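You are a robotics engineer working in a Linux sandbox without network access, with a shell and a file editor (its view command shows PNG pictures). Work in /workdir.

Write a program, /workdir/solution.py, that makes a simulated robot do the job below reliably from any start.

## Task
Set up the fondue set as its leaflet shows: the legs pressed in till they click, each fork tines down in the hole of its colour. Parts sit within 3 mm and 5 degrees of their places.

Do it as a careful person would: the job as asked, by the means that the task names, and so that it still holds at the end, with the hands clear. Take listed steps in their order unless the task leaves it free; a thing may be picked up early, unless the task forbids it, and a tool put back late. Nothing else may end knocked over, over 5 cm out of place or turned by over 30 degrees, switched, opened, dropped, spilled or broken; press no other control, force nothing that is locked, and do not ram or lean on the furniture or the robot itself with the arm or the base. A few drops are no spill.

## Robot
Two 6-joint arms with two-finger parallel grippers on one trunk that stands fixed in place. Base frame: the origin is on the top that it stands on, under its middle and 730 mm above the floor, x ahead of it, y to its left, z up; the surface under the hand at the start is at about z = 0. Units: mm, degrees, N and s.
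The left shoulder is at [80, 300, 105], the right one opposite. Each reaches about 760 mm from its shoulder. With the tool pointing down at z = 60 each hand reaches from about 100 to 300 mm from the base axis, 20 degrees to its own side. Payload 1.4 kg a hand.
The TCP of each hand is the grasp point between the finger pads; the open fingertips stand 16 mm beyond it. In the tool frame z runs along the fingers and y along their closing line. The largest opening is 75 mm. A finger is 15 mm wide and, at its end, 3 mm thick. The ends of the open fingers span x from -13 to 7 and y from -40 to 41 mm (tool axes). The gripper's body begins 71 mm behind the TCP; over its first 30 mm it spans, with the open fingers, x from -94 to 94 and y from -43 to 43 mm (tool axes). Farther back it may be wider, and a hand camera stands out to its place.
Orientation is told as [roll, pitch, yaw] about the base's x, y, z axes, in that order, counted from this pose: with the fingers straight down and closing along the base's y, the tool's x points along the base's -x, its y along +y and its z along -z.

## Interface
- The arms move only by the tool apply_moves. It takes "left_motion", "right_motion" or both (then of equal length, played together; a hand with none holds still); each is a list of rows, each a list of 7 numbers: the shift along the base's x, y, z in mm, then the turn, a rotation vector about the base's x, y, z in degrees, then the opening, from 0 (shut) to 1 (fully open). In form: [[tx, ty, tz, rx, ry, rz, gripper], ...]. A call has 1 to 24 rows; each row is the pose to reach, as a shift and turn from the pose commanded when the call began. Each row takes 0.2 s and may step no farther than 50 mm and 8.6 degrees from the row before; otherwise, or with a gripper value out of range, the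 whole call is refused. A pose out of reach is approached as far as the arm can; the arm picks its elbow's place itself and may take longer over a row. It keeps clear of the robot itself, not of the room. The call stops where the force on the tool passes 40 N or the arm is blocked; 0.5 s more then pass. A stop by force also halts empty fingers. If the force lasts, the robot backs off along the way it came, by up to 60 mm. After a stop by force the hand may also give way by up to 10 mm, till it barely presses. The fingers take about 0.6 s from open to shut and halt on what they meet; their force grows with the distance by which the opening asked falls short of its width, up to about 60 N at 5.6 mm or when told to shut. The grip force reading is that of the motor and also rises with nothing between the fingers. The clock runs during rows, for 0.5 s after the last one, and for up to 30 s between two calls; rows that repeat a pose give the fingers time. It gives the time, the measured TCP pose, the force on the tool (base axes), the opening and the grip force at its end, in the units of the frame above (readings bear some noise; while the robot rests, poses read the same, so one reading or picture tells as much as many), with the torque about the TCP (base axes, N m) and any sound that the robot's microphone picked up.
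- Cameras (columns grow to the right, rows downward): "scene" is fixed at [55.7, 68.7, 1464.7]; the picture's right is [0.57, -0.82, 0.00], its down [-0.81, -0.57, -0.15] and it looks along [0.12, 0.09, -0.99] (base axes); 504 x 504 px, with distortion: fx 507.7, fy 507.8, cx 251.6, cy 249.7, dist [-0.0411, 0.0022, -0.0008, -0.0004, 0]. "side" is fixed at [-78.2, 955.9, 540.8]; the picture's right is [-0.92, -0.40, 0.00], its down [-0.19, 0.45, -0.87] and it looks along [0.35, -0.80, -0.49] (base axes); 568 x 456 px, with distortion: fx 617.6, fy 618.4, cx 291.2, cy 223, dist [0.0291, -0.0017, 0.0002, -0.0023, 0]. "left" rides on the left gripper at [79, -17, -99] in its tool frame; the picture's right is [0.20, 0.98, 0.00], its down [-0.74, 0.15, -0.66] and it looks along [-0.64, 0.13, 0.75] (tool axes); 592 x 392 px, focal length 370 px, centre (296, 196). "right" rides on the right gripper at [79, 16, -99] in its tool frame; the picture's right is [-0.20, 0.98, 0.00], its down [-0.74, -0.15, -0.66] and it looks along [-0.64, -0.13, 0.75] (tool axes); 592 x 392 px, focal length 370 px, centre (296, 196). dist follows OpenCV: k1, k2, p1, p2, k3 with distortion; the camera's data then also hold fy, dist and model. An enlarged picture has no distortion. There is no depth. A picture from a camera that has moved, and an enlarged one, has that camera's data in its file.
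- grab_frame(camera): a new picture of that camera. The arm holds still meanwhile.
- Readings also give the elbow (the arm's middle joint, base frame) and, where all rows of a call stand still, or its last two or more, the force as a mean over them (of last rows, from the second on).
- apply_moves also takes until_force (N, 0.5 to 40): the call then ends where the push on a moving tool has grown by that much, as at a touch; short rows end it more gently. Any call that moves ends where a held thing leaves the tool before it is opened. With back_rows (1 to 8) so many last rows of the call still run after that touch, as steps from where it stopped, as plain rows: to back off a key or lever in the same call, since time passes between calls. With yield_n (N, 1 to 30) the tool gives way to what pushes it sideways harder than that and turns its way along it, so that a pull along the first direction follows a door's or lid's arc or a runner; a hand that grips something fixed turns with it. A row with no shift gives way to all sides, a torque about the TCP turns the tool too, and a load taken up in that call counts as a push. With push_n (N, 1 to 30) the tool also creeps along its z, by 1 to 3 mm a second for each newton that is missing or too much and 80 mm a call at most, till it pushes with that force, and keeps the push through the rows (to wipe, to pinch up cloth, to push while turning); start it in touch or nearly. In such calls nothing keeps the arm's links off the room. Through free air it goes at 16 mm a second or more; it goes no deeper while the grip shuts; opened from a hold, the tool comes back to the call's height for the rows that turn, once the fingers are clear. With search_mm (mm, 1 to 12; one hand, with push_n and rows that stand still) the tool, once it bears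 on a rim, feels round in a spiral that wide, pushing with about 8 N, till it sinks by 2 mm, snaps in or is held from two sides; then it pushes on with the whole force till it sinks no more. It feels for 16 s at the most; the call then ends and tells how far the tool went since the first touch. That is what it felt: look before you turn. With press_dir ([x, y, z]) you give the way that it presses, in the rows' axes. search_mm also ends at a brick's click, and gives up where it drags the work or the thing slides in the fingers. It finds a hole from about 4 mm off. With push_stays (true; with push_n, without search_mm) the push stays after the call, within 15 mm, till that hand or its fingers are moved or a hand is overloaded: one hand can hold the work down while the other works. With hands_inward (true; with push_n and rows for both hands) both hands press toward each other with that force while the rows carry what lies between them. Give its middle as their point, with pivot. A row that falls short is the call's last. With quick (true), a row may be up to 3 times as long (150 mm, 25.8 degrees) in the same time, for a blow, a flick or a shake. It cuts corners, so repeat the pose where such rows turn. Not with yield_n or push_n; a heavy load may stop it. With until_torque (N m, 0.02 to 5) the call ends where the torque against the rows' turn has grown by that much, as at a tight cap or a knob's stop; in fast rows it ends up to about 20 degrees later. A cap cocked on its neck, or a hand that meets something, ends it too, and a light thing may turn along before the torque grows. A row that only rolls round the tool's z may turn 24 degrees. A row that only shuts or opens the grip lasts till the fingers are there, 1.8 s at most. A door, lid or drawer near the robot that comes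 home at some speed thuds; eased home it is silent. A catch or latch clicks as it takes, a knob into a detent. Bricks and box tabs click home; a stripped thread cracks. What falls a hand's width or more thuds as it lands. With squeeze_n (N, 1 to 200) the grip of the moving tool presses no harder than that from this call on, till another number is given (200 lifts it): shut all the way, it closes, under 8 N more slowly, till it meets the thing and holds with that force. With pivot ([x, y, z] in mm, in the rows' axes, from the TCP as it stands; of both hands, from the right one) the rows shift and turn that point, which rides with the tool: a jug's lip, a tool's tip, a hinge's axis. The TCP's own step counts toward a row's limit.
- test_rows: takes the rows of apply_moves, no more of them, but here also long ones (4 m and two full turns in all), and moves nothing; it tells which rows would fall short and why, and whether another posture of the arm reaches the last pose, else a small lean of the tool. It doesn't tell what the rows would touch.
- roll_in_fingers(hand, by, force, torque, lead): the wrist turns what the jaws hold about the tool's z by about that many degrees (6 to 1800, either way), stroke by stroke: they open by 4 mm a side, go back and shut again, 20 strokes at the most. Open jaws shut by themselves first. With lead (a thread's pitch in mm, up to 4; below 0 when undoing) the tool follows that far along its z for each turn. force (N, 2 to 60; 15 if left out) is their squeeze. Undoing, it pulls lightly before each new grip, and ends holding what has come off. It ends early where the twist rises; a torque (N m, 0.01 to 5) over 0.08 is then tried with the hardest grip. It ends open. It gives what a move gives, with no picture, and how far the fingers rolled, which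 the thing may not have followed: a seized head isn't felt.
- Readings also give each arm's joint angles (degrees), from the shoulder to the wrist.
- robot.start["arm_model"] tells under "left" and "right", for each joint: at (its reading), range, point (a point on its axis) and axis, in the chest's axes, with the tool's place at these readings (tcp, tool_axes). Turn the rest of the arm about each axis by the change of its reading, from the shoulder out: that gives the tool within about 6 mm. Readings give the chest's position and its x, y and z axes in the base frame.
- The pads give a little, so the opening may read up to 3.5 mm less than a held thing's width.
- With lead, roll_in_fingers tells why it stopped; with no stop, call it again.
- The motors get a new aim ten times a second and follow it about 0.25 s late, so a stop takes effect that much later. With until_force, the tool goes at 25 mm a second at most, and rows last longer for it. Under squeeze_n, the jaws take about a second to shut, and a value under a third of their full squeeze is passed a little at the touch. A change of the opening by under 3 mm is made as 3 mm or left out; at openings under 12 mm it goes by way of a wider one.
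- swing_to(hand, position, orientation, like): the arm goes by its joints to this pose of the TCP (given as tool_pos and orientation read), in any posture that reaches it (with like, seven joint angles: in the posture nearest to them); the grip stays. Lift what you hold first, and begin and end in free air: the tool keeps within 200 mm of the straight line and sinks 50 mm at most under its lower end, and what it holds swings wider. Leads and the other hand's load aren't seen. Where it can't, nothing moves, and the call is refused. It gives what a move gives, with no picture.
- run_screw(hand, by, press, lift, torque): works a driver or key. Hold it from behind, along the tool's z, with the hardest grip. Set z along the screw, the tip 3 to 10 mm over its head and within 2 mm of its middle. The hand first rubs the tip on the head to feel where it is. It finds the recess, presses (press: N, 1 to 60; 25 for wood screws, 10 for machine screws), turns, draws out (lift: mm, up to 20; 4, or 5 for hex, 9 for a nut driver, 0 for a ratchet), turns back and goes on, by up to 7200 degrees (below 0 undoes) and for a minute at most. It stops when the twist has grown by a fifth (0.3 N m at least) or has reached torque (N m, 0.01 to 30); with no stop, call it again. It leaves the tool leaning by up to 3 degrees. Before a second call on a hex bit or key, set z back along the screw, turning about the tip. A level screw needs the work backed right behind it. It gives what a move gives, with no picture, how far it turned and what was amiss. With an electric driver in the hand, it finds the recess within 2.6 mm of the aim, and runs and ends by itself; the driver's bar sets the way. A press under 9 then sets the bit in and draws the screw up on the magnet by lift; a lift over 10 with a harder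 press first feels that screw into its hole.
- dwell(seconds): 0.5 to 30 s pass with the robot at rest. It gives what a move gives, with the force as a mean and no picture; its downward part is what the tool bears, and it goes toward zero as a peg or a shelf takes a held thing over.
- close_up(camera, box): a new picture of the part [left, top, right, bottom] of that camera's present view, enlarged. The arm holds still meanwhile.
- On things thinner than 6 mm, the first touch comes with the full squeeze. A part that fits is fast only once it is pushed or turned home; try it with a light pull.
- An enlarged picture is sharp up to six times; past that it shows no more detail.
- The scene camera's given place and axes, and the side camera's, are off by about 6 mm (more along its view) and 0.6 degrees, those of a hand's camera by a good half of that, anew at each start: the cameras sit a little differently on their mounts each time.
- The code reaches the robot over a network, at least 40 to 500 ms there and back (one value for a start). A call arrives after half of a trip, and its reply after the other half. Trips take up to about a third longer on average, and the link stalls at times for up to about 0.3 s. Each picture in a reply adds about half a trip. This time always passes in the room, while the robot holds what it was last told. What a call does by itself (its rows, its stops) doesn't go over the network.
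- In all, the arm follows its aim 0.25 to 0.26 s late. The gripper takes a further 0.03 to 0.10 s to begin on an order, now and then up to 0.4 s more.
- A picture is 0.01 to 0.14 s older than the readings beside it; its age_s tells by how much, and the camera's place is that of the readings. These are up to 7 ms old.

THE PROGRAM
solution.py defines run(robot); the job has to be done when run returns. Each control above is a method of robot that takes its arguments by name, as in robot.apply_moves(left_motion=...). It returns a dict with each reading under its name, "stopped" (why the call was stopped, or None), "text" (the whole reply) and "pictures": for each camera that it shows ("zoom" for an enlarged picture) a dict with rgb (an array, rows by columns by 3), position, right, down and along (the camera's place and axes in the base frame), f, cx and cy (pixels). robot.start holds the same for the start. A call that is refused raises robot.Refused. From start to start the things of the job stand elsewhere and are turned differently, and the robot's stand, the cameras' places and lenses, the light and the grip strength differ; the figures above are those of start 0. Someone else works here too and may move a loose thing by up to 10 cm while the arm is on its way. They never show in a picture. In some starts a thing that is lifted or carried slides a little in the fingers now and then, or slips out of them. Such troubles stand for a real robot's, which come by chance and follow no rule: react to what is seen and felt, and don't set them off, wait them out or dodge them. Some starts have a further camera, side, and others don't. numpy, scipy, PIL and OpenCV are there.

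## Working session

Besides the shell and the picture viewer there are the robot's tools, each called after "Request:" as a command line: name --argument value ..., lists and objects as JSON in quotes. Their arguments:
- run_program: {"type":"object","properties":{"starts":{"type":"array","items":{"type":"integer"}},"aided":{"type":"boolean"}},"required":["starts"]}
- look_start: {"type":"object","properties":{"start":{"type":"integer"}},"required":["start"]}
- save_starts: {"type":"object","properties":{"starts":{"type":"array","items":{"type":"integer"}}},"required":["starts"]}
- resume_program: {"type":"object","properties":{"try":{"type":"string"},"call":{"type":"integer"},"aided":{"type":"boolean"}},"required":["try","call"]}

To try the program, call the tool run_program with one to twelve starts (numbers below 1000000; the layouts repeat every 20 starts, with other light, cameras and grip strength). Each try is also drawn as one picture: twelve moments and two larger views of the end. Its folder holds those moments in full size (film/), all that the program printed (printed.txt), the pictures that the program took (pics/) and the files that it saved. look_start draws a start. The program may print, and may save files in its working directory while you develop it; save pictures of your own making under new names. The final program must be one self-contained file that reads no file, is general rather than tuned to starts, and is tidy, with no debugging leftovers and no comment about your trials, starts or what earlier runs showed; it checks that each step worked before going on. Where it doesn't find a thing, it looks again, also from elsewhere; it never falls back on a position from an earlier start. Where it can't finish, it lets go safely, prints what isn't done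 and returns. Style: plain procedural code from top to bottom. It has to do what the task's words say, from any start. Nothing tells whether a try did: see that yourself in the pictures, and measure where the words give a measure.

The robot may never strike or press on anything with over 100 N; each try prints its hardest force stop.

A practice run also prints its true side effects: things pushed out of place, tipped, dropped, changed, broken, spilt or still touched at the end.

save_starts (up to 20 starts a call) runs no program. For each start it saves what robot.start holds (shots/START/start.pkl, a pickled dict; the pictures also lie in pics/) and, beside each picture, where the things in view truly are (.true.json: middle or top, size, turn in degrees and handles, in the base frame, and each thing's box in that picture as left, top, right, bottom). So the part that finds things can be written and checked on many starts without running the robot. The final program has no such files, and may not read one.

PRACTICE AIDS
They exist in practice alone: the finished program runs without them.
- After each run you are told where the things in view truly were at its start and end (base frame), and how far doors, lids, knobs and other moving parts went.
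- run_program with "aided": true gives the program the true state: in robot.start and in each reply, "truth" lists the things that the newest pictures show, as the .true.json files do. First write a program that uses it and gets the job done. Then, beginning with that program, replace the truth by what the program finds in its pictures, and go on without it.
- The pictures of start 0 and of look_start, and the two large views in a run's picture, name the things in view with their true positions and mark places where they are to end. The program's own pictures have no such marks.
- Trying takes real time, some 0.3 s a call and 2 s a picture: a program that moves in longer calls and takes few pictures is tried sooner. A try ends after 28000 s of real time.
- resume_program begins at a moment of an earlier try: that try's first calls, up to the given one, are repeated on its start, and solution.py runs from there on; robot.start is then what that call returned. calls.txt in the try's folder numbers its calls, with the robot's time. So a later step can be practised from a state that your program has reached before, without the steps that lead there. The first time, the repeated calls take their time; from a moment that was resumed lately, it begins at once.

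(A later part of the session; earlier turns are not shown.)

```bash
cd /workdir && cat src/b_vision.py
```

```text
# ------------------------------------------------------------------ pictures

def make_view(picture, pose, fingers=()):
    """A picture with its camera's true pose; `fingers` are convex sets of points that hide a part of it."""
    view = {'rgb': cv2.GaussianBlur(picture['rgb'].astype(np.float32), (0, 0), 0.7), 'pose': pose, 'slopes': {},
            'f': np.array([picture['f'], picture.get('fy', picture['f'])]), 'solids': [],
            'centre': np.array([picture['cx'], picture['cy']]), 'dist': picture.get('dist'),
            'clear': np.zeros(picture['rgb'].shape[:2], np.uint8)}
    view['clear'][3:-3, 3:-3] = 1
    for points in fingers:
        local = carry(inverse(pose), points)
        pixels = np.clip(to_pixels(view, local[local[:, 2] > 5]), -20000, 20000)
        cv2.fillConvexPoly(view['clear'], cv2.convexHull(pixels.astype(np.int32)), 0)
    return view


def to_pixels(view, local):
    flat = local[..., :2] / np.maximum(local[..., 2:], 1)
    if view['dist'] is not None:
        k1, k2, p1, p2, k3 = view['dist']
        x, y, r2 = flat[..., 0], flat[..., 1], np.minimum((flat ** 2).sum(-1), 2)
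        flat = flat * (1 + k1 * r2 + k2 * r2 ** 2 + k3 * r2 ** 3)[..., None] + np.stack(
            [2 * p1 * x * y + p2 * (r2 + 2 * x * x), p1 * (r2 + 2 * y * y) + 2 * p2 * x * y], -1)
    return view['centre'] + view['f'] * flat


def project(view, points, pose=np.eye(4)):
    return to_pixels(view, carry(inverse(view['pose']) @ pose, points))


def pick_pixels(image, pixels):
    x = np.clip(np.rint(pixels[..., 0]), 0, image.shape[1] - 1).astype(int)
    y = np.clip(np.rint(pixels[..., 1]), 0, image.shape[0] - 1).astype(int)
    return image[y, x]


def pixels_per_mm(view, place):
    return view['f'][0] / max(length(place - view['pose'][:3, 3]), 1)


# An outline is a table with a row for each edge point: place, tangent, outward direction, and the
# colour by which its inside exceeds its outside (ANY: just some change of colour).
ANY, LIGHT, DARK = np.zeros(3), np.ones(3) / 3 ** 0.5, -np.ones(3) / 3 ** 0.5
BLUE, GREEN, YELLOW, RED = unit(np.array([[-1, -0.2, 0.7], [-1, 0.3, -0.3], [0.4, 0.3, -1], [0.3, -1, -0.7]]))


def round_edge(radius, z, tint, count=40, at=(0, 0), inward=False):
    out = circle(1, 0, count)
    return np.c_[out * radius + [*at, z], np.cross(UP, out), -out if inward else out, np.tile(tint, (count, 1))]


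def straight_edge(a, b, out, tint, count=12):
    a, b = np.array(a, float), np.array(b, float)
    return np.c_[np.linspace(a, b, count), np.tile([*unit(b - a), *out, *tint], (count, 1))]


def half(edge, eye, near):
    """The part of a round edge that faces the eye, or that faces away."""
    facing = (edge[:, 6:9] * unit((eye - edge[:, :3]) * [1, 1, 0])).sum(1)
    return edge[facing > 0.1] if near else edge[facing < -0.1]


def can_edge(radius, low, high, eye, tint, counts=(40, 4), ends=(-1, 1)):
    """The silhouette of a cylinder round the z axis: its two sides and the arcs of its ends."""
    if length(eye[:2]) < radius * 1.5:
        return round_edge(radius, high if eye[2] > high else low, tint, counts[0])
    spread = np.degrees(np.arccos(radius / length(eye[:2])))
    rows = [straight_edge(out * radius + UP * (low + 2.5), out * radius + UP * (high - 2.5), out, tint, counts[1])
            for out in about('z', heading(eye) + np.array([spread, -spread]))[:, :3, 0]]
    for end in ends:
        z = high if end > 0 else low
        rows.append(half(round_edge(radius, z, tint, counts[0]), eye, (eye[2] - z) * end < 0))
        rows[-1][:, 8] = end
    return np.vstack(rows)


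def in_sight(solids, eyes, points, slack=-0.8):
    """Whether nothing solid lies between the points and the eyes."""
    rays = eyes - points
    steps = np.minimum(np.cumsum(np.linspace(1.5, 6, 70)), length(rays)[..., None] - 25)
    return gaps_to(solids, points[..., None, :] + unit(rays)[..., None, :] * steps[..., None], 10.0).min(-1) > slack


def visible_edges(view, thing, pose):
    eye = view['pose'][:3, 3]
    edges = thing['shape'](carry(inverse(pose), [eye])[0])
    return edges[in_sight(view['solids'] + put_at(pose, thing['solids']), eye, carry(pose, edges[:, :3]))]


def drawn(view, edges, poses):
    """An outline's pixels, tangents and outward normals in a view."""
    pixels = project(view, edges[:, :3], poses)
    along, out = (project(view, edges[:, :3] + 0.1 * edges[:, k:k + 3], poses) - pixels for k in (3, 6))
    along = unit(along)
    normals = along[..., ::-1] * [1, -1]
    return pixels, along, normals * np.where((normals * out).sum(-1) < 0, -1, 1)[..., None]


def edge_slopes(view, blur):
    """The picture's edges; those that an earlier picture from the same place also shows count little."""
    if blur not in view['slopes']:
        soft = cv2.GaussianBlur(np.log(view['rgb'] + 25), (0, 0), blur)
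        slopes = -np.stack(np.gradient(soft, axis=(1, 0)), -1) * (blur + 0.7)
        size = partial(np.linalg.norm, axis=(2, 3), keepdims=True)
        slopes /= size(slopes) + 0.035
        if 'earlier' in view:
            slopes *= np.clip(size(slopes - edge_slopes(view['earlier'], blur)) / (size(slopes) + 0.1) * 1.5, 0.4, 1)
        view['slopes'][blur] = slopes
    return view['slopes'][blur]


def best_match(view, edges, poses, step):
    """How well an outline matches the picture's edges (0 to 1) at each of some poses about `step` mm apart."""
    blur = max(round(1.2 * step * pixels_per_mm(view, poses[:, :3, 3].mean(0))) / 2, 0.5)
    plain, scores = length(edges[:, 9:]) == 0, []
    for part in np.array_split(poses, len(poses) // 1000 + 1):
        pixels, along, normals = drawn(view, edges, part)
        slopes = pick_pixels(edge_slopes(view, blur), pixels)
        across, lengthwise = (slopes[..., 0] * v[..., :1] + slopes[..., 1] * v[..., 1:] for v in (normals, along))
        fits = np.where(plain, length(across), (across * edges[:, 9:]).sum(-1) * 1.2) - length(lengthwise)
        seen = pick_pixels(view['clear'], pixels)
        scores.append(((np.maximum(fits, -0.2) * seen).sum(1), seen.sum(1)))
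    sums, counts = np.concatenate(scores, 1)
    return sums / np.maximum(counts, max(0.8 * np.percentile(counts, 75), 20))


def search_pose(views, thing, guess, spread, axes):
    """The best matching pose within `spread` (mm and degrees in `axes`) of a guess, found from coarse to fine."""
    random, spread, rest = np.random.default_rng(0), np.array(spread, float), inverse(axes) @ guess
    step = max(spread[:3].max() / 5, 1.2)
    sixes = random.uniform(-1, 1, (2500, 6)) * spread
    sixes[0], pose = 0, guess
    for share in (0.3, 0.18, 0.1, 0.05, 0):
        poses = axes @ nudge(sixes) @ rest
        scores = np.mean([best_match(view, visible_edges(view, thing, pose), poses, step) for view in views], 0)
        best, pose = sixes[np.argsort(-scores)[:25]], poses[scores.argmax()]
        sixes = np.clip(np.tile(best, (24, 1)) + random.normal(0, share, (600, 6)) * spread, -spread, spread)
        sixes[:25], step = best, max(step * 0.65, 0.7)
    return pose, scores.max()


def nearest_edges(view, edges, pixels, normals, reach):
    """For each outline point the offset to the best edge along its normal, and whether there is one."""
    steps = np.arange(-reach - 1.5, reach + 1.51, 0.5)
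    spots = pixels[:, None] + normals[:, None] * steps[:, None]
    colours = np.stack([map_coordinates(view['rgb'][..., c], [spots[..., 1], spots[..., 0]], order=1, mode='nearest')
                        for c in range(3)], -1)
    change, tints = colours[:, :-2] - colours[:, 2:], edges[:, None, 9:]
    strength = np.where(length(tints) == 0, length(change), (change * tints).sum(-1))
    before, here, after, steps = strength[:, :-2], strength[:, 1:-1], strength[:, 2:], steps[2:-2]
    peaks = (here >= before) & (here > after) & (here > 4)
    best = np.argmax(peaks * np.sqrt(np.abs(here)) * np.exp(-(steps / reach) ** 2), 1)
    before, here, after, found = (v[np.arange(len(edges)), best] for v in (before, here, after, peaks))
    return steps[best] + 0.25 * np.clip((before - after) / (before - 2 * here + after - 1e-9), -1, 1), found


def fit_outline(views, thing, guess, spread, reach=3.0, axes=None, start=None):
    """Fit a thing's outline to the edges in some views.

    `spread` is how far the pose may be from `guess` (mm and degrees in `axes`, else in its own), `reach`
    how far off the outline may be at `start` (mm). Returns the pose, the share of visible points that
    lie on an edge, and how well the pictures fix each of the six numbers, as an information matrix."""
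    spread, axes = np.maximum(np.array(spread, float), 1e-3), guess if axes is None else axes
    rest = inverse(axes) @ guess
    six = np.zeros(6) if start is None else six_of(inverse(axes) @ start @ inverse(rest))
    trials = np.vstack([np.zeros(6), np.eye(6) * 0.02])
    outlines = [visible_edges(view, thing, axes @ nudge(six) @ rest) for view in views]
    for share in (1, 0.7, 0.5, 0.35, 0.25, 0.18, 0.1):
        rows, gaps, scales, visible, pose = [], [], [], 0, axes @ nudge(six) @ rest
        for view, edges in zip(views, outlines):
            pixels, _, normals = drawn(view, edges, pose)
            seen = pick_pixels(view['clear'], pixels) > 0
            edges, pixels, normals, visible = edges[seen], pixels[seen], normals[seen], visible + seen.sum()
            scale = pixels_per_mm(view, pose[:3, 3])
            span = round(max(reach * share * scale, 1.5) * 2) / 2
            offsets, found = nearest_edges(view, edges, pixels, normals, span)
            moved = project(view, edges[found, :3], axes @ nudge(six + trials) @ rest)
            rows.append(((moved[1:] - moved[0]) * normals[found]).sum(-1).T / 0.02)
            gaps.append(offsets[found])
            scales.append(np.full(found.sum(), max(span / 4, 0.12 * scale)))
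        scales = np.concatenate(scales)
        rows, gaps, step = np.vstack(rows) / scales[:, None], np.concatenate(gaps) / scales, np.zeros(6)
        for width in (3, 2, 1.5, 1, 1, 1):
            weights = 0.3 / (1 + ((gaps - rows @ step) / width) ** 2) ** 2
            information = rows.T @ (rows * weights[:, None])
            step = np.linalg.solve(information + np.diag(spread ** -2), rows.T @ (weights * gaps) - six / spread ** 2)
        six = six + step
    quality = (np.abs(gaps - rows @ step) < 1.7).sum() / max(visible, 25)
    pose = axes @ nudge(six) @ rest
    mark('fit', [(v.get('id'), drawn(v, e, pose)[0], pick_pixels(v['clear'], drawn(v, e, pose)[0]), drawn(v, e, guess)[0], getattr(thing['shape'], '__name__', 'fork_shape'), quality, v['pose'], pose) for v, e in zip(views, outlines)])  # dbg
    return pose, quality, information


def outline_length(view, thing, pose):
    """A measure of how many pixels of a thing's outline lie on edges."""
    edges = visible_edges(view, thing, pose)
    pixels, _, normals = drawn(view, edges, pose)
    offsets, found = nearest_edges(view, edges, pixels, normals, 2)
    stretch = length(project(view, edges[:, :3] + edges[:, 3:6], pose) - pixels)
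    return (stretch * found * pick_pixels(view['clear'], pixels) / (1 + offsets ** 2)).sum() + 1


def take_picture(robot, camera, box=None):
    if box is None:
        return robot.grab_frame(camera=camera)['pictures'][camera]
    return robot.close_up(camera=camera, box=[int(v) for v in box])['pictures']['zoom']


def zoom_box(robot, camera, pose, points):
    """The part of a camera's picture that holds these points, or None if that is nearly all of it."""
    picture = robot.start['pictures'][camera]
    size = np.array(picture['rgb'].shape[1::-1])
    pixels = np.clip(project(make_view(picture, pose), points), 0, size)
    share = max((np.ptp(pixels, axis=0) / size).max(), 1 / 6)
    if share > 0.85:
        return None
    corner = np.clip((pixels.min(0) + pixels.max(0) - share * size) / 2, 0, size * (1 - share))
    return [*corner, *(corner + share * size)]


def hand_view(arm, points=None):
    """A picture from the hand's camera, enlarged round `points` if they are given."""
    robot, hand = arm['robot'], arm['hand']
    box = None if points is None else zoom_box(robot, hand, tool_now(arm) @ hand_camera(arm), points)
    picture = take_picture(robot, hand, box)
    arm['reading'] = read_camera(picture) @ inverse(arm['camera'])
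    tool = tool_now(arm)
    view = make_view(picture, tool @ hand_camera(arm), [carry(tool, part) for part in hand_hulls(width_now(arm))])
    view['id'] = DEV['n']  # dbg
    return dict(view, hand=hand, tool=tool, angles=angles_now(arm))
```

```bash
cd /workdir && cat src/c_parts.py src/d_plan.py
```

```text
# ------------------------------------------------------------------ the set's parts
# Each part's frame has its origin in the middle of its foot and z up, as it stands in the finished set.
# The base's frame has its origin on the table, under the middle of the burner's seat.

BOARD_TOP = 10.0
SOCKETS = circle(58, 41.3, 3)
HOLES = {'red': 54, 'yellow': 18, 'green': -18, 'blue': -54}
HOLE_ROW, BLOCK_TOP = -117.0, 80.0
TINTS = {'red': RED, 'yellow': YELLOW, 'green': GREEN, 'blue': BLUE}
FINGERTIP = np.array([1.5, 0, 16])


def solid(low, high, radius=0.0, half=(0, 0), at=(0, 0), hollow=-1e4, lean=0):
    """An upright cylinder, tube or box."""
    return frame([*at, 0], [0, lean, 0]), np.array(half, float), radius, hollow, low, high


def base_shape(eye):
    return np.vstack([round_edge(31.67, 34.4, LIGHT, 50)] + [round_edge(12.63, 41.3, LIGHT, 24, s[:2]) for s in SOCKETS]
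                     + [round_edge(12.33, BLOCK_TOP, TINTS[c], 24, (x, HOLE_ROW)) for c, x in HOLES.items()])


def cup_shape(eye):
    rim = [half(round_edge(26, 27.5, LIGHT), eye, True), round_edge(23.5, 27.8, LIGHT, inward=True)]
    return np.vstack([can_edge(26, 1.2, 27.5, eye, ANY, (40, 6))] + (rim if angle(eye - UP * 28, UP) < 75 else []))


def tin_shape(eye):
    top = [round_edge(18.4, 30, BLUE)]
    return np.vstack([can_edge(21.2, 1.4, 29.6, eye, ANY, (40, 6))] + (top if angle(eye - UP * 30, UP) < 75 else []))


def lid_shape(eye):
    dots = [round_edge(3.4, 16.8, LIGHT, 8, spot[:2]) for spot in circle(20, 0, 8)]
    return np.vstack([can_edge(29.6, 0.8, 15.6, eye, ANY), round_edge(8.05, 28.3, LIGHT, 16), *dots])


def leg_shape(eye, tint=DARK):
    shoulder = [half(round_edge(7.8, 81.2, ANY, 30), eye, True)] if eye[2] > 90 and length(eye) < 230 else []
    return np.vstack([can_edge(7.95, 0, 81, eye, tint, (20, 20)), can_edge(3.3, 82, 92.7, eye, tint, (12, 3), [1]), *shoulder])


def ring_shape(eye):
    return np.vstack([round_edge(54.1, 12, ANY, 60), round_edge(43.85, 12, ANY, 60), half(round_edge(54.1, 0, ANY, 40), eye, True)])


def pot_shape(eye):
    rim = round_edge(59.8, 62.3, RED, 80)
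    handles = [straight_edge([x * 15, y * 63, 55], [x * 15, y * 75, 55], [x, 0, 0], RED, 5) for x in (-1, 1) for y in (-1, 1)]
    handles += [straight_edge([-11, y * 78.4, 55], [11, y * 78.4, 55], [0, y, 0], RED, 7) for y in (-1, 1)]
    return np.vstack([round_edge(55.1, 62.5, RED, 80, inward=True), half(rim[np.abs(rim[:, 0]) > 20], eye, False), *handles])


def fork_shape(eye, tint):
    """The sides of the shaft, and the sides and ends of the handle, whose edges are rounded by 3 mm."""
    corners, sight = grid([-2, 2], [-3.2, 3.2], [0]), unit(eye * [1, 1, 0])
    across, rows = np.cross(UP, sight), []
    for out in (across, -across):
        side = corners[np.argmax(corners @ out)] + out * 3
        rows += [straight_edge(side + UP * 118, side + UP * 173, out, tint, 16),
                 straight_edge(out * 2 + UP * 26, out * 2 + UP * 105, out, ANY, 12)]
    for z, out in ((114.7, -UP), (175, UP)):
        ray = unit(eye - UP * z)
        end = UP * z - sight * (corners @ sight).max() * np.sign(ray @ out) + unit(out - ray * (ray @ out)) * 3
        rows.append(straight_edge(end - across * 2.5, end + across * 2.5, out, tint, 5))
    return np.vstack(rows)


def grasps(tip, pitches, yaws=(0,), cost=0.0):
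    """Tool poses in a part's frame with the fingertips at `tip`, turned about its axis, each with a cost."""
    return [(about('z', yaw) @ frame(tip) @ tilt(0, pitch) @ frame(-FINGERTIP), cost + abs(pitch - pitches[0]) / 100)
            for yaw in yaws for pitch in pitches]


def side_grasps(height, beyond, pitches):
    """Grasps for a part that has fallen over, with the fingertips `beyond` its axis."""
    return [grasp for pitch in pitches for sign in (1, -1) for grasp in grasps([sign * beyond, 0, height], [sign * pitch], cost=1.5)]


ROUND, TWO_WAYS = about('z', np.arange(0, 360, 10)), about('z', [0, 180])
LEANS = (5, 10, 15, 20, 25, 30, 0, -5, -10, -15, -20)
# width: across the grip; opening: to get round it; rise: straight up from where it lies; entry: straight down into its place;
# middle: the height on its axis about which it is looked for; rests: the ways it can lie, as lean and the middle's height;
# stand: how far its stand raises it; let_go: how far over its place it is let go; match: the least that shows it is there.
KINDS = {
    'cup': dict(shape=cup_shape, solids=[solid(0, 28, 26, hollow=23.5), solid(0, 3.5, 25)], spins=ROUND,
                grasps=grasps([0, 0, 11], LEANS) + side_grasps(14, 6, (40, 50, 130, 140)),
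                width=52, opening=70, rise=45, entry=8, middle=18, rests=[(0, 18), (90, 26), (180, 10)], match=0.45),
    'tin': dict(shape=tin_shape, solids=[solid(0, 30, 21.2)], spins=ROUND,
                grasps=grasps([0, 0, 22], LEANS) + grasps([0, 0, 26.5], (0, 5), cost=1) + side_grasps(15, 6, (40, 50, 130, 140)),
                width=43, opening=60, rise=45, entry=20, middle=20, rests=[(0, 20), (90, 21.5), (180, 10)], let_go=3.5,
                match=0.5),
    'lid': dict(shape=lid_shape, solids=[solid(0, 16, 29.6), solid(15, 29, 8)], spins=ROUND, grasps=grasps([0, 0, 19], LEANS),
                width=16, opening=34, rise=45, entry=14, middle=15, rests=[(0, 15)], yaws=(0, 15, 30), match=0.52),
    'leg': dict(shape=leg_shape, solids=[solid(0, 81.5, 8), solid(81, 94, 3.3)], spins=ROUND,
                grasps=grasps([0, 0, 58], LEANS) + side_grasps(60, 4, (50, 60, 70, 90)),
                width=16, opening=34, rise=55, entry=14, middle=50, rests=[(0, 50), (90, 8)], stand=2, match=0.5),
    'ring': dict(shape=ring_shape, solids=[solid(0, 12, 54, hollow=43)], spins=ROUND,
                 grasps=sum((grasps([0, y, 2 + pitch / 12], [pitch], cost=pitch / 150)
                             for y in (-48, 48) for pitch in range(10, 55, 5)), []),
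                 width=12, opening=30, rise=45, entry=14, middle=12, rests=[(0, 12)], match=0.42),
    'pot': dict(shape=pot_shape, spins=TWO_WAYS,
                solids=[solid(8, 62, 59, hollow=54.5), solid(0, 10, 40), solid(7, 14, 55),
                        *(solid(47, 55, half=(15, 10), at=(0, y)) for y in (-68, 68))],
                grasps=sum((grasps([0, y, 38], (15, 20, 25, 30, 35, 10, 5, 0), (-90, -70, -55, -45, -35, 35, 45, 55, 70, 90))
                            for y in (-56, 56)), []),
                width=6, opening=26, rise=50, entry=12, middle=60, rests=[(0, 60)], yaws=range(0, 180, 10), match=0.42),
    **{f'{colour} fork': dict(
        shape=partial(fork_shape, tint=tint), solids=[solid(0, 112, 1.9), solid(112, 178, 3, half=(1.8, 3))], spins=TWO_WAYS,
        grasps=(grasps([7, 0, 140], (65, 70, 60, 55, 50, 75, 90)) + grasps([-7, 0, 144], (-90, -100, -110, -80), cost=0.2)
                + grasps([1, 0, 140], (65, 70, 60, 55, 75), cost=0.1) + grasps([-2, 0, 144], (-90, -100, -110), cost=0.2)),
        width=13, opening=28, rise=45, entry=49, middle=140, rests=[(90, 5)], stand=12, match=0.33,
        hue=unit(tint - tint.mean()))
       for colour, tint in TINTS.items()}}

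# The leaflet's steps in order: the part's kind and its place in the base's frame.
STEPS = {'cup': ('cup', [0, 0, 27.3]), 'tin': ('tin', [0, 0, 31.7]), 'lid': ('lid', [0, 0, 48.7]),
         **{f'leg {k + 1}': ('leg', [*SOCKETS[k, :2], 28]) for k in range(3)},
         'ring': ('ring', [0, 0, 110]), 'pot': ('pot', [0, 0, 115]),
         **{f'{colour} fork': (f'{colour} fork', [x, HOLE_ROW, 32]) for colour, x in HOLES.items()}}
PARTS = {name: dict(KINDS[kind], kind=kind.split()[-1], goal=frame(place)) for name, (kind, place) in STEPS.items()}

BASE = dict(shape=base_shape, middle=0, yaws=range(-60, 61, 5),
            solids=[solid(0, 27, half=(80, 115), at=(4, -25)), solid(0, 34.4, 31.7),
                    solid(0, BLOCK_TOP, half=(72, 16), at=(0, HOLE_ROW)), *(solid(0, 41.3, 12.7, at=s[:2]) for s in SOCKETS)])
TABLE = solid(-50, 0, half=(2000, 2000))
BOARD_MIDDLE, BOARD_HALF = np.array([-60, -25]), np.array([163, 330])
# Round the base: its work board, the leaflet that leans behind it, room for other things beside and behind them,
# and the unknown beyond the table.
SURROUNDINGS = [solid(-50, BOARD_TOP, half=BOARD_HALF, at=BOARD_MIDDLE),
                solid(-20, 345, half=(40, 235), at=(165, -35), lean=36), solid(0, 190, half=(150, 900), at=(320, 0)),
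                solid(0, 115, half=(250, 200), at=(0, 565)), solid(0, 115, half=(250, 200), at=(0, -600)),
                solid(0, 2000, half=(500, 500), at=(440, -1240)), solid(0, 2000, half=(500, 2000), at=(830, 0))]


# ------------------------------------------------------------------ keeping clear

# A finger's cross-sections: tool z, least and greatest tool x, thickness.
FINGER = np.array([[-70, -94, 8, 27], [-55, -94, 8, 27], [-30, -35, 8, 17], [0, -13, 7, 6.5], [16, -4, 7, 3]])


def hand_hulls(width):
    """The fingers and the gripper's plate as convex sets of points in the tool's frame, a little enlarged."""
    finger = np.vstack([grid([low - 1, high + 1], [width / 2 - 0.7, width / 2 + thick + 1], [z + 0.7])
                        for z, low, high, thick in FINGER[1:]])
    return [finger, finger * [1, -1, 1], grid([-94, 22], [-70, 70], [-70, -80])]


def hand_balls(arm, opening):
    """The hand as balls in the tool's frame: x, y, z, radius."""
    balls = []
    for z in (16, 8, 0, -10, -20, -30, -42, -55, -70):
        low, high, thick = (np.interp(z, FINGER[:, 0], FINGER[:, k]) for k in (1, 2, 3))
        sides = np.outer([-1, 1], [opening / 2, opening / 2 + thick]).ravel()
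        balls.append(grid(np.linspace(low, high, int((high - low) / 18) + 2), sides, [z], [0]))
    lens = arm['camera'][:3, 3]
    return np.vstack([*balls, grid([-84, -50, -20, 10], [-33, 0, 33], [-80], [11]), grid([-44], [0], [-105, -135], [35]),
                      np.linspace([*lens + [7, 0, -8], 18], [0, 0, -135, 10], 5)])


def put_at(pose, solids):
    return [(pose @ own, *rest) for own, *rest in solids]


def surface_points(solids):
    points = []
    for pose, size, radius, _, low, high in solids:
        outline = grid(*np.outer(size + radius, [-1, 1]), [0]) if size.any() else circle(radius, 0, int(radius / 5) + 3)
        points += [carry(pose, outline + UP * z) for z in np.linspace(low, high, int((high - low) / 30) + 2)]
    return np.vstack(points)


def gaps_to(solids, points, far=110.0):
    """The distance of each point from the nearest solid, up to `far`."""
    flat = points.reshape(-1, 3).astype(np.float32)
    least = np.full(len(flat), far, np.float32)
    for pose, size, radius, hollow, low, high in solids:
        x, y, z = np.float32(pose[:3, :3].T) @ (flat - np.float32(pose[:3, 3])).T
        x, y, up = np.abs(x) - size[0], np.abs(y) - size[1], np.maximum(z - high, low - z)
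        near = np.flatnonzero((np.maximum(x, y) < least + radius) & (up < least))
        x, y, up = x[near], y[near], up[near]
        out = np.hypot(np.maximum(x, 0), np.maximum(y, 0)) + np.minimum(np.maximum(x, y), 0)
        side = np.maximum(out - radius, hollow - out)
        least[near] = np.minimum(least[near], np.where(np.minimum(side, up) > 0, np.hypot(side, up), np.maximum(side, up)))
    return least.reshape(points.shape[:-1])


def rod(a, b, radius):
    return swung(frame(a), 2, b - a), np.zeros(2), radius, -1e4, -radius / 2, length(b - a) + radius / 2


def arm_solids(arm):
    """The whole arm where it stands now."""
    tool, joints = tool_now(arm), carry(mount(arm, arm['fit']), link_points(arm, angles_now(arm)))
    hand = [solid(-170, -70, 40, at=(-44, 0)), solid(-90, -30, half=(57, width_now(arm) / 2 + 28), at=(-37, 0)),
            solid(-30, 16, half=(22, width_now(arm) / 2 + 15), at=(-13, 0)),
            solid(-140, -88, half=(55, 18), at=(50, arm['camera'][1, 3]))]
    return [rod(a, b, 42) for a, b in zip(joints, joints[1:])] + put_at(tool, hand)


def load_solids(arm, without=None):
    return [] if arm['holds'] in (None, without) else put_at(tool_now(arm) @ arm['held'], PARTS[arm['holds']]['solids'])


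def set_solids(job, without=None):
    """The base and the parts, as far as it is known where they are."""
    solids = put_at(job['base'], BASE['solids']) + job['stands']
    for name, pose in job['things'].items():
        solids += [] if name == without else put_at(pose, PARTS[name]['solids'])
    return solids


def obstacles(job, arm, without=None):
    """Everything that this arm has to keep clear of."""
    solids = [TABLE, solid(0, 75, 48), solid(0, 900, 28)]
    for other in job['arms']:
        solids += put_at(mount(other, other['fit']) @ frame(other['foot']), [solid(0, 135, 42), solid(0, 6, half=(36, 100))])
        solids += [] if other is arm else arm_solids(other) + load_solids(other, without)
    return solids + put_at(job['board'], SURROUNDINGS) + set_solids(job, without)


def arm_gaps(arm, q, solids, balls):
    """For motor angles q: the gaps between the solids or the upper arm and each of the hand's balls, then the links'."""
    joints = carry(mount(arm, arm['fit']), link_points(arm, q))
    hand = carry(true_tool(arm, q), balls[:, :3])
    links = np.einsum('pj,njk->npk', [[0, 1, 0, 0], [0, .7, .3, 0], [0, .35, .65, 0], [0, 0, 1, 0], [0, 0, 0, 1]], joints)
    upper, rest = joints[:, 1:2] - joints[:, :1], hand - joints[:, :1]
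    share = np.clip((rest * upper).sum(-1) / (upper ** 2).sum(-1), 0, 1)
    own = length(rest - share[..., None] * upper) - 38
    return np.c_[np.minimum(gaps_to(solids, hand), own) - balls[:, 3], gaps_to(solids, links) - 42]


def merit(arm, tools, solids, opening, rise):
    """How well the hand can stand at each pose and up to `rise` above it: about 1 is good, under 0 impossible."""
    shape, tools = tools.shape[:-2], tools.reshape(-1, 4, 4)
    q = np.stack([motor_angles(arm, raised(tools, height)) for height in (0, rise / 3, rise)])
    value = np.minimum((joint_room(arm, q).min(0) - 1) / 5, 1)
    balls, able = hand_balls(arm, opening), np.flatnonzero(value > 0)
    wanted = np.r_[np.minimum(1.5 + length(balls[:, :3] - FINGERTIP - balls[:, :3] * [0, 1, 0]) / 10, 10), [15] * 5]
    for level in q:
        if len(able):
            room = (arm_gaps(arm, level[able], solids, balls) / wanted).min(1)
            value[able] = np.minimum(value[able], (room - 0.25) / 0.75)
            able = able[value[able] > 0]
    awkward = (np.abs(q[0, :, 5]) / 400 + np.abs(q[0, :, 4] - 90) / 400)
    return np.where(value > 0, value * (1 - awkward), -1).reshape(shape)


def route(job, arm, goal):
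    """Motor angles, closely spaced, along the clearest of some ways from the present command to `goal`."""
    start, solids = backward(arm, arm['command']), obstacles(job, arm)
    balls = hand_balls(arm, max(arm['opening'], width_now(arm) * bool(arm['holds'])))
    balls = balls[(balls[:, 3] > 0) | (np.arange(len(balls)) % 3 == 0) | (balls[:, 2] > 10)]
    if arm['holds']:
        load = carry(arm['held'], surface_points(PARTS[arm['holds']]['solids']))
        balls = np.vstack([balls, np.c_[load, np.zeros(len(load))]])
    ends = arm_gaps(arm, np.array([start, goal]), solids, balls).min(1)
    best = None
    for up, inward, early in [(0, 0, 0.3), *grid([40, 80, 130, 200], [0, 70, -50], [0.15, 0])]:
        tools = forward(arm, np.array([start + (goal - start) * early, goal - (goal - start) * early]))
        shifts = UP * up - inward * unit((tools[:, :3, 3] - arm['foot']) * [1, 1, 0])
        corners = backward(arm, frame(shifts) @ tools)
        if corners[:, 2].min() < 0:
            continue
        corners = np.vstack([start, np.clip(corners, arm['limits'][:, 0] + 1, arm['limits'][:, 1] - 1), goal])
        dense = np.vstack([np.linspace(a, b, count, endpoint=False)
                           for a, b, count in zip(corners, corners[1:], (9, 24, 9))] + [goal])
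        way = np.r_[0, np.cumsum(length(np.diff(forward(arm, dense)[:, :3, 3], axis=0)))]
        gaps = arm_gaps(arm, dense, solids, balls).min(1)
        wanted = np.minimum(np.minimum(ends[0] + way / 3, ends[1] + (way[-1] - way) / 3), 28)
        short = max((wanted - gaps).max(), 0)
        cost = way[-1] + 25 * short + 1e4 * (gaps < np.minimum(wanted - 2, 6)).any()
        if best is None or cost < best[0]:
            best = cost, dense
        if short < 3 and cost == best[0]:
            break
    note('route', best and best[0], 'ends', ends, 'tried', up, inward, early)  # dbg
    if best is None or best[0] > 1e4:
        raise Failed('there is no free way for the arm')
    return best[1]


def travel(job, arm, tool, speed=35.0):
    goal = motor_angles(arm, tool)
    if joint_room(arm, goal) < 0:
        raise Failed('a pose is out of reach')
    play(arm, paced(arm, route(job, arm, goal), speed))
    rebase(arm)


def folded(arm, swing):
    """Motor angles of the arm drawn in, and swung by so many degrees to its own side."""
    return np.array([swing * np.sign(arm['foot'][1]) * arm['sign'], -15, 97, 84, 90, 0])


def park(job, arm, swing):
    if np.abs(angles_now(arm) - folded(arm, swing)).max() > 3:
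        play(arm, paced(arm, route(job, arm, folded(arm, swing)), 45))


def grasp_merits(job, name, pose, placing):
    """Tool poses and their merits, by spin and grasp, for taking the part at `pose` or for leaving it there."""
    arm, part = job['arms'][0], PARTS[name]
    tools = pose @ part['spins'][:, None] @ np.array([tool for tool, _ in part['grasps']])
    solids = obstacles(job, arm, name)
    if placing:
        return tools, merit(arm, tools, solids, part['width'] + 8, part['entry'] + 20)
    return tools, merit(arm, tools, solids + put_at(pose, part['solids']), part['opening'], part['rise'])
```

```bash
cd /workdir && cat src/e_look.py src/f_find.py
```

```text
# ------------------------------------------------------------------ looking with the hands

def viewpoints(job, arm, target, distances, room):
    """Reachable tool poses, `room` clear of everything, that point the camera at `target`; with motor angles and eyes."""
    yaw, pitch, roll, distance = grid(range(-165, 181, 15), (-10, 0, 8, 16, 26, 38, 52, 66), (-25, 0, 25), distances).T
    turns = about('z', heading(target - arm['foot'])) @ about('y', -pitch) @ about('x', roll) @ tilt(yaw)
    cameras = turns @ hand_camera(arm)
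    eyes = target - cameras[:, :3, :3] @ unit(np.array([0, -0.22, 1])) * distance[:, None]
    tools = frame(eyes - cameras[:, :3, 3]) @ turns
    q = motor_angles(arm, tools)
    able = np.flatnonzero((joint_room(arm, q) > 4) & (eyes[:, 2] > target[2] + 0.3 * distance))
    gaps = arm_gaps(arm, q[able], obstacles(job, arm), hand_balls(arm, arm['opening'])).min(1)
    able = able[gaps > np.clip(np.sort(gaps)[-20:].min(initial=room), room / 2, room)]
    if not len(able):
        raise Failed('there is no place to look from')
    return tools[able], q[able], eyes[able]


def two_viewpoints(job, arm, target, distances, name, points):
    """Two tool poses from which the camera sees most of a part's `points`, from well different sides."""
    tools, q, eyes = viewpoints(job, arm, target, distances, 24)
    seen = in_sight(obstacles(job, arm, name), eyes[:, None], points).mean(1)
    rays, way = eyes - target, np.abs(q - angles_now(arm)).max(1)
    cost = length(rays) / 100 + np.abs(angle(rays, UP) - 40) / 25 + np.abs(q[:, 4] - 90) / 60 + np.abs(q[:, 5]) / 150 - 8 * seen
    sides = unit(rays[:, :2])
    pairs = (cost + way / 150)[:, None] + cost + 8 * (sides @ sides.T) ** 2 + np.abs(q[:, None] - q).max(-1) / 150
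    note('viewpoints', len(q), seen[list(np.unravel_index(pairs.argmin(), pairs.shape))])  # dbg
    return tools[list(np.unravel_index(pairs.argmin(), pairs.shape))]


def outline_points(thing, pose, count):
    """Some points spread over a thing's outline."""
    edges = thing['shape'](np.array([-200.0, 0, 400]))
    return carry(pose, edges[np.linspace(0, len(edges) - 1, count).astype(int), :3])


def behind(job, view, without=None):
    """The view with what may hide the part `without`, or else the base."""
    solids = set_solids(job, without)[0 if without else len(BASE['solids']):]
    for arm in job['arms']:
        solids += load_solids(arm, without)
        solids += [] if arm['hand'] == view['hand'] else arm_solids(arm)
    return dict(view, solids=solids)


def base_in(job, view, doubt):
    """The base's pose as it appears in a view whose direction may be off by `doubt` degrees."""
    view, step = behind(job, view), 0.6 if doubt > 3 else 0.3
    turns = np.arange(-doubt, doubt + 0.01, step)
    turns = frame(turn=grid(turns, turns, np.arange(-(doubt // 2), doubt // 2 + 1) * 1.5))
    poses = view['pose'] @ turns @ inverse(view['pose']) @ job['base']
    pose = poses[best_match(view, visible_edges(view, BASE, job['base'])[::2], poses, step * 4).argmax()]
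    for reach in (min(doubt, 5), 1.5):
        pose, quality, information = fit_outline([view], BASE, pose, [doubt] * 3 + [doubt / 2.5] * 3, reach)
    return pose, quality, information


def calibrate(job, arm, count):
    """Look at the base from several sides and fit the arm's model to what the camera sees."""
    floor = np.diag([0.4, 0.4, 0.3, 0.1, 0.1, 0.1]) ** 2
    target, sights, tried = carry(job['base'], [[0, -40, 45]])[0], [], []

    def misses(fit):
        return np.concatenate([weight @ six_of(inverse(job['base']) @ true_tool(arm, q, fit) @ hand_camera(arm, fit) @ seen)
                               for q, seen, weight in sights] + [fit / FIT_SPREAD])

    while len(sights) < count and len(tried) < count + 4:
        tools, q, eyes = viewpoints(job, arm, target, (200, 250, 310), 55 if len(sights) < 2 else 28)
        value = -np.abs(angle(eyes - target, UP) - 25) * 1.2 - np.abs(length(eyes - target) - 230) / 4
        if tried:
            value += length((q[:, None] - tried) * [2, 1, 1, 1, 1.2, 0.5]).min(1) - np.abs(q - tried[-1]).max(1) / 8
        else:
            value -= np.abs(q[:, 5]) + np.abs(q[:, 4] - 90)
        travel(job, arm, tools[value.argmax()])
        view = hand_view(arm)
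        tried.append(view['angles'])
        pose, quality, information = base_in(job, view, 12 if len(sights) < 2 else 8 if len(sights) < 4 else 3)
        note('calibrate', arm['hand'], view['angles'].round(), quality, six_of(inverse(job['base']) @ pose))  # dbg
        if quality > 0.7:
            weight = np.linalg.cholesky(np.linalg.inv(np.linalg.inv(information + np.eye(6) * 0.01) + floor)).T
            sights.append((view['angles'], inverse(view['pose']) @ pose, weight))
            arm['fit'] = least_squares(misses, arm['fit']).x
    if len(sights) < count / 2:
        raise Failed(f"the {arm['hand']} hand's camera can't make out the base")
    note('fit', arm['fit'], misses(arm['fit'])[:-18].reshape(-1, 6).std(0))  # dbg
    mark('arm', {k: v for k, v in arm.items() if k not in ('robot', 'reply')})  # dbg


def anchored(job, view, doubt):
    """The view with its camera's pose corrected by the base, or None if it doesn't show the base where that is held to be."""
    if doubt > 1:
        pose, quality, _ = base_in(job, view, doubt)
    else:
        pose, quality, _ = fit_outline([behind(job, view)], BASE, job['base'], [1.2, 1.2, 0.7, 0.2, 0.2, 0.2], 3)
    note('base', quality, six_of(inverse(job['base']) @ pose))  # dbg
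    return dict(view, pose=job['base'] @ inverse(pose) @ view['pose']) if quality > 0.6 else None


def middle_of(name, pose):
    return carry(pose, [[0, 0, PARTS[name]['middle']]])[0]


def goal_of(job, name):
    return job['base'] @ PARTS[name]['goal']


def part_in(job, views, name, guess, spread, axes=None, share=1.0):
    """A part's pose in some views, or None if they don't show it within `spread` of `guess`."""
    views, part = [behind(job, view, name) for view in views], PARTS[name]
    axes = frame(middle_of(name, guess)) if axes is None else axes
    pose, match = search_pose(views, part, guess, spread, axes)
    pose, quality, _ = fit_outline(views, part, guess, np.array(spread) / 2, 1.5, axes, pose)
    note('part', name, len(views), match, quality, six_of(inverse(axes) @ pose @ inverse(guess) @ axes), pose[:3, 3])  # dbg
    return pose if match > part['match'] * share else None


def evidence(job, views, name, pose):
    """How strongly the views speak for a pose: its match, weighed by how much of the outline they show."""
    outlines = [visible_edges(behind(job, view, name), PARTS[name], pose) for view in views]
    total = sum(best_match(view, edges, pose[None], 0.7)[0] * len(edges) for view, edges in zip(views, outlines))
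    return total / (sum(map(len, outlines)) + 1) ** 0.5


def near_goal(job, name, pose):
    return length((pose - goal_of(job, name))[:3, 3]) < 20


def could_lie(job, name, pose):
    """Whether a loose part could lie like this: on something, and not sunk into anything."""
    under = [TABLE, *put_at(job['board'], SURROUNDINGS[:1]), *set_solids(dict(job, stands=[]), name)]
    gaps = gaps_to(under, carry(pose, surface_points(PARTS[name]['solids'])))
    return -8 < gaps.min() < 9 + PARTS[name].get('stand', 0) and gaps_to(under[2:], middle_of(name, pose)[None])[0] > 4


def inspect(job, name):
    """Look at a part from two sides and note its pose, or forget it if it isn't there. Returns whether it is."""
    arm, kind, guess, views = job['arms'][0], PARTS[name]['kind'], job['things'][name], []
    distances = (230, 270, 320) if kind in ('pot', 'ring', 'fork') else (170, 210, 270)
    for tool in two_viewpoints(job, arm, middle_of(name, guess), distances, name, outline_points(PARTS[name], guess, 15)):
        travel(job, arm, tool)
        view = hand_view(arm)
        views.append(near_goal(job, name, guess) and anchored(job, view, 1) or view)
    lean = 18 if kind in ('cup', 'tin', 'lid') else 6
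    turn = {'lid': 23, 'pot': 8}.get(kind, 8 * (abs(guess[2, 2]) < 0.7))
    flipped = guess @ frame(UP * PARTS[name]['solids'][-1 if kind == 'leg' else 0][-1]) @ about('x', 180)
    starts = [guess, flipped] if kind in ('cup', 'tin', 'leg') and guess[2, 2] < 0.7 else [guess]
    del job['things'][name]
    for spread, share in (([12, 12, 10, lean, lean, turn], 1), ([22, 22, 18, 22, 22, turn * 2], 1.1)):
        poses = [part_in(job, views, name, start, spread, share=share) for start in starts]
        poses = [pose for pose in poses if pose is not None and (near_goal(job, name, pose) or could_lie(job, name, pose))]
        if poses:
            job['things'][name] = max(poses, key=partial(evidence, job, views, name))
            break
    pose = job['things'].get(name)  # dbg
    mark('inspect', (name, [(v['id'], v['pose'], v['tool']) for v in views], guess, pose))  # dbg
    return name in job['things']


def check_grip(job, arm, fresh=False):
    """Look where a freshly taken part sits in the fingers, or whether it has slid since. Returns the view."""
    name, view = arm['holds'], hand_view(arm)
    part, tool, views = PARTS[name], view['tool'], [behind(job, view, name)]
    guess = tool @ arm['held']
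    near, _, _ = fit_outline(views, part, guess, [2.5, 0.4, 2.5, 0.7, 1, 0.7], 2.5, tool)
    start, match = search_pose(views, part, guess, [9, 0.7, 12, 2, 14, 2], tool)
    far, _, _ = fit_outline(views, part, guess, [5, 0.5, 6, 1.2, 7, 1.2], 1.5, tool, start)
    gain = outline_length(views[0], part, far) / outline_length(views[0], part, near)
    moved = length((near - guess)[:3, 3])
    note('held', name, 'near', six_of(inverse(tool) @ near @ inverse(arm['held'])), 'gain', gain, match, six_of(inverse(tool) @ far @ inverse(arm['held'])))  # dbg
    if gain > 1.12 and length((far - near)[:3, 3]) > 1.5:
        arm.update(held=inverse(tool) @ far, slid=True)
    elif fresh or moved > 2 and outline_length(views[0], part, near) > 1.12 * outline_length(views[0], part, guess):
        arm.update(held=inverse(tool) @ near, slid=not fresh)
    return view


def watch_grip(job):
    """Look with the other hand, from two sides, how the held part stands to the base. Returns whether that worked."""
    (arm, helper), views = job['arms'], []
    name, believed = arm['holds'], tool_now(arm) @ arm['held']
    foot, is_fork = believed[:3, 3], PARTS[name]['kind'] == 'fork'
    block = carry(job['base'], grid([-75, 75], [HOLE_ROW - 20, HOLE_ROW + 20], [BLOCK_TOP]))
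    points = np.vstack([outline_points(PARTS[name], believed, 13), outline_points(BASE, job['base'], 13)])
    try:
        for tool in two_viewpoints(job, helper, foot + UP * 10, (220, 270, 330, 400), name, points):
            travel(job, helper, tool)
            views.append(anchored(job, hand_view(helper, [*block, foot + UP * 110] if is_fork else None), 2))
    except Failed:
        return False
    pose = None if None in views else part_in(job, views, name, believed, [8, 3, 8, 2, 9, 2], tool_now(arm), 0.75)
    if pose is not None:
        arm['held'] = inverse(tool_now(arm)) @ pose
    return pose is not None


# ------------------------------------------------------------------ searching the table

def scene_views(robot, arms):
    """Enlarged pictures from the scene camera that together cover the table."""
    camera, views = read_camera(robot.start['pictures']['scene']), []
    hidden = [np.vstack(surface_points([part]) + circle(22, 0, 6)[:, None]) for arm in arms for part in arm_solids(arm)]
    for target in grid((170, 470), (-600, -300, 0, 300, 600), [20]):
        picture = take_picture(robot, 'scene', zoom_box(robot, 'scene', camera, target + grid([-190, 190], [-190, 190], [0])))
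        views.append(dict(make_view(picture, read_camera(picture), hidden), target=target, reach=150))
        views[-1]['id'] = DEV['n']  # dbg
    return views


def table_spots(job, step):
    """Spots where a loose part may lie: on the table, the board or the base's plate."""
    spots, surroundings = grid(np.arange(20, 620, step), np.arange(-750, 750, step), [0]), put_at(job['board'], SURROUNDINGS)
    for top in (surroundings[0], *put_at(job['base'], BASE['solids'][:1])):
        spots[gaps_to([top], spots * [1, 1, 0] + UP * 5) < 0, 2] = top[-1]
    return spots[gaps_to(surroundings[1:], spots + UP * 30) > 0]


def resting(thing, rest, yaws):
    """Poses of a thing that leans by rest[0] degrees, with its middle rest[1] over the origin."""
    return frame(UP * rest[1]) @ about('z', np.array(yaws)) @ about('y', -rest[0]) @ frame(-UP * thing['middle'])


def likely_spots(view, spots, thing, height):
    """The spots at which the view could show the thing's middle, in groups that are seen from about the same side."""
    spots = spots[np.abs(spots - view['target'])[:, :2].max(1) <= view['reach']]
    pixels = project(view, spots + UP * height)
    likely = pick_pixels(view['clear'], pixels) > 0
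    if 'hue' in thing:
        hues = np.clip(128 + 100 * np.log(view['rgb'] + 25) @ thing['hue'], 0, 255).astype(np.uint8)
        likely &= pick_pixels(cv2.subtract(hues, cv2.medianBlur(hues, 51)), pixels) > 20
    groups = np.rint((spots[likely] - view['target']) / view['pose'][2, 3] * 3)[:, :2] @ [1, 100]
    return [spots[likely][groups == group] for group in np.unique(groups)]


def sightings(views, spots, thing, rest):
    """The best few places at which the views show something like a thing at rest: the match and pose of each."""
    found, middles, best = [], [], []
    for view in views:
        for near in likely_spots(view, spots, thing, rest[1]):
            for turn in resting(thing, rest, range(0, 360, 8) if rest[0] == 90 else thing.get('yaws', [0])):
                poses, edges = frame(near) @ turn, visible_edges(view, thing, frame(near.mean(0)) @ turn)
                poses = poses[np.argsort(-best_match(view, edges[::len(edges) // 14 + 1], poses, 4))[:100]]
                found += zip(best_match(view, edges, poses, 4), poses, [view] * len(poses))
    for _, pose, view in sorted(found, key=lambda entry: -entry[0]):
        middle = carry(pose, [UP * thing['middle']])[0]
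        if all(length(middle - other) > 15 for other in middles):
            middles.append(middle)
            best.append(search_pose([view], thing, pose, [8, 8, 0, 0, 0, 8], frame(middle))[::-1])
        if len(best) == 8:
            break
    return best


def note_parts(job, views, leads, least):
    """Add what the views show to the `leads` for each missing part, and take up the likeliest that matches well enough."""
    for name, part in PARTS.items():
        if name in job['things']:
            continue
        spots, taken = table_spots(job, 4), set_solids(dict(job, stands=[]))[1:] + job['mistakes'].get(name, [])
        for rest in part['rests'] if name in job['upset'] else [np.add(part['rests'][0], (0, part.get('stand', 0)))]:
            for match, pose in sightings(views, spots[gaps_to(taken, spots + UP * rest[1]) > 11], part, rest):
                way = length((middle_of(name, pose) - job['last'][name])[:2]) if name in job['last'] else 0
                leads[name].append((match - abs(rest[0] - part['rests'][0][0]) / 1000 - np.clip(way - 110, 0, 150) / 1000, pose))
        leads[name] = [(value, pose) for value, pose in leads[name] if gaps_to(taken, middle_of(name, pose)[None])[0] > 11
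                       and gaps_to(taken, carry(pose, surface_points(part['solids']))).min() > -8]
        value, pose = max(leads[name], key=lambda lead: lead[0], default=(0, None))
        note('leads', name, least, ' '.join('%.2f%s%d' % (m, middle_of(name, p).round(), angle(p[:3, 2], UP)) for m, p in sorted(leads[name], key=lambda l: -l[0])[:3]))  # dbg
        if value > least * (0.75 if 'hue' in part else 1):
            job['things'][name] = pose


def search_by_hand(job, views, leads, names):
    """Look over the table with the hand's camera till these parts are found; first where the `views` are blind."""
    arm, spots = job['arms'][0], table_spots(job, 20) + UP * 20
    azimuth, reach, pitch, yaw = grid(range(-75, 76, 15), (200, 270, 340), (5, 15, 25), (-105, -70, 0, 70, 105)).T
    tools = (frame(arm['foot']) @ about('z', azimuth) @ frame(np.outer(reach, [1, 0, 0]) + UP * 190)
             @ about('y', -pitch) @ tilt(yaw))
    tools = tools[joint_room(arm, motor_angles(arm, tools)) > 3]
    tools = tools[arm_gaps(arm, motor_angles(arm, tools), obstacles(job, arm), hand_balls(arm, arm['opening'])).min(1) > 35]
    local = carry(inverse(tools @ hand_camera(arm)), spots)
    sees = (np.abs(local[..., :2] / local[..., 2:] - [0, -0.22]) < [0.65, 0.22]).all(-1) & (length(local) < 430) & (local[..., 2] > 0)
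    hidden = np.all([pick_pixels(view['clear'], project(view, spots + circle(25, 0, 4)[:, None])) == 0 for view in views], 0)
    unseen = (0.05 + hidden.mean(0)) * np.exp(-gaps_to(put_at(job['board'], SURROUNDINGS[:1]), spots, 300.0) / 120)
    for name in set(names) & set(job['last']):
        unseen = unseen / 5 + (0.25 + hidden.mean(0)) * np.exp(-(length(spots - job['last'][name]) / 130) ** 2)
    for least in np.linspace(0.56, 0.36, 12):
        if all(name in job['things'] for name in names):
            break
        best = (sees @ unseen).argmax()
        travel(job, arm, tools[best])
        note_parts(job, [dict(hand_view(arm), target=spots[sees[best]].mean(0), reach=260)], leads, least)
        unseen[sees[best]] /= 4
        sees[best] = False


def search(job, name):
    """Look for a part that isn't where it was, with the arms out of the way and high over the board."""
    wary = dict(job, stands=job['stands'] + put_at(job['board'], [solid(0, 72, half=BOARD_HALF + 60, at=BOARD_MIDDLE)]))
    for arm in job['arms']:
        park(wary, arm, 100)
    views = [dict(view, earlier=earlier) for view, earlier in zip(scene_views(job['robot'], job['arms']), job['views'])]
    leads = {name: [] for name in PARTS}
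    note_parts(job, views, leads, 0.5)
    for arm in job['arms']:
        park(wary, arm, 0)
    search_by_hand(job, views, leads, [name])


def locate(job, name):
    """Find out exactly where a part is."""
    park(job, job['arms'][1], 0)
    for searches in range(6):
        if name in job['things']:
            middle = middle_of(name, job['things'][name])
            if not searches:
                job['last'][name] = middle
            if inspect(job, name):
                return
            if searches:
                job['mistakes'].setdefault(name, []).append(solid(0, 200, 12, at=middle[:2]))
        if searches > 1:
            job['upset'].add(name)
        search(job, name)
    raise Failed(f"the {name} can't be found")


def survey(robot, arms):
    """Find the base and the parts, and calibrate both arms. The arm nearer to the base works, the other one watches."""
    for swing in (100, 50, 0):
        for arm in arms:
            way = [np.linspace(a, b, 25) for a, b in ((angles_now(arm), folded(arm, 0)), (folded(arm, 0), folded(arm, swing)))]
            play(arm, paced(arm, np.vstack(way), 45))
        views = scene_views(robot, arms)
        spots = grid(np.arange(200, 620, 4), np.arange(-600, 600, 4), [0])
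        match, base = max(sightings(views, spots, BASE, (0, 0)), key=lambda lead: lead[0])
        note('base at', match, six_of(base))  # dbg
        if match > 0.6:
            break
    else:
        raise Failed("the base can't be found")
    arms.sort(key=lambda arm: length(arm['foot'] - base[:3, 3]))
    job = dict(robot=robot, arms=arms, base=base, board=base, views=views, things={}, stands=[],
               last={}, upset=set(), mistakes={}, clicked=set())
    leads = {name: [] for name in PARTS}
    note_parts(job, views, leads, 0.58)
    for arm, count in zip(arms[::-1], (3, 8)):
        park(job, arms[1], 0)
        park(job, arm, 0)
        calibrate(job, arm, count)
    search_by_hand(job, views, leads, PARTS)
    job['stands'] = [solid(0, 32, 28, at=pose[:2, 3]) for name, pose in job['things'].items() if PARTS[name]['kind'] == 'leg']
    job['rests'] = [part for name, pose in job['things'].items() if PARTS[name]['kind'] == 'fork'
                    for part in put_at(pose, [solid(0, 178, 25)])]
    return job
```

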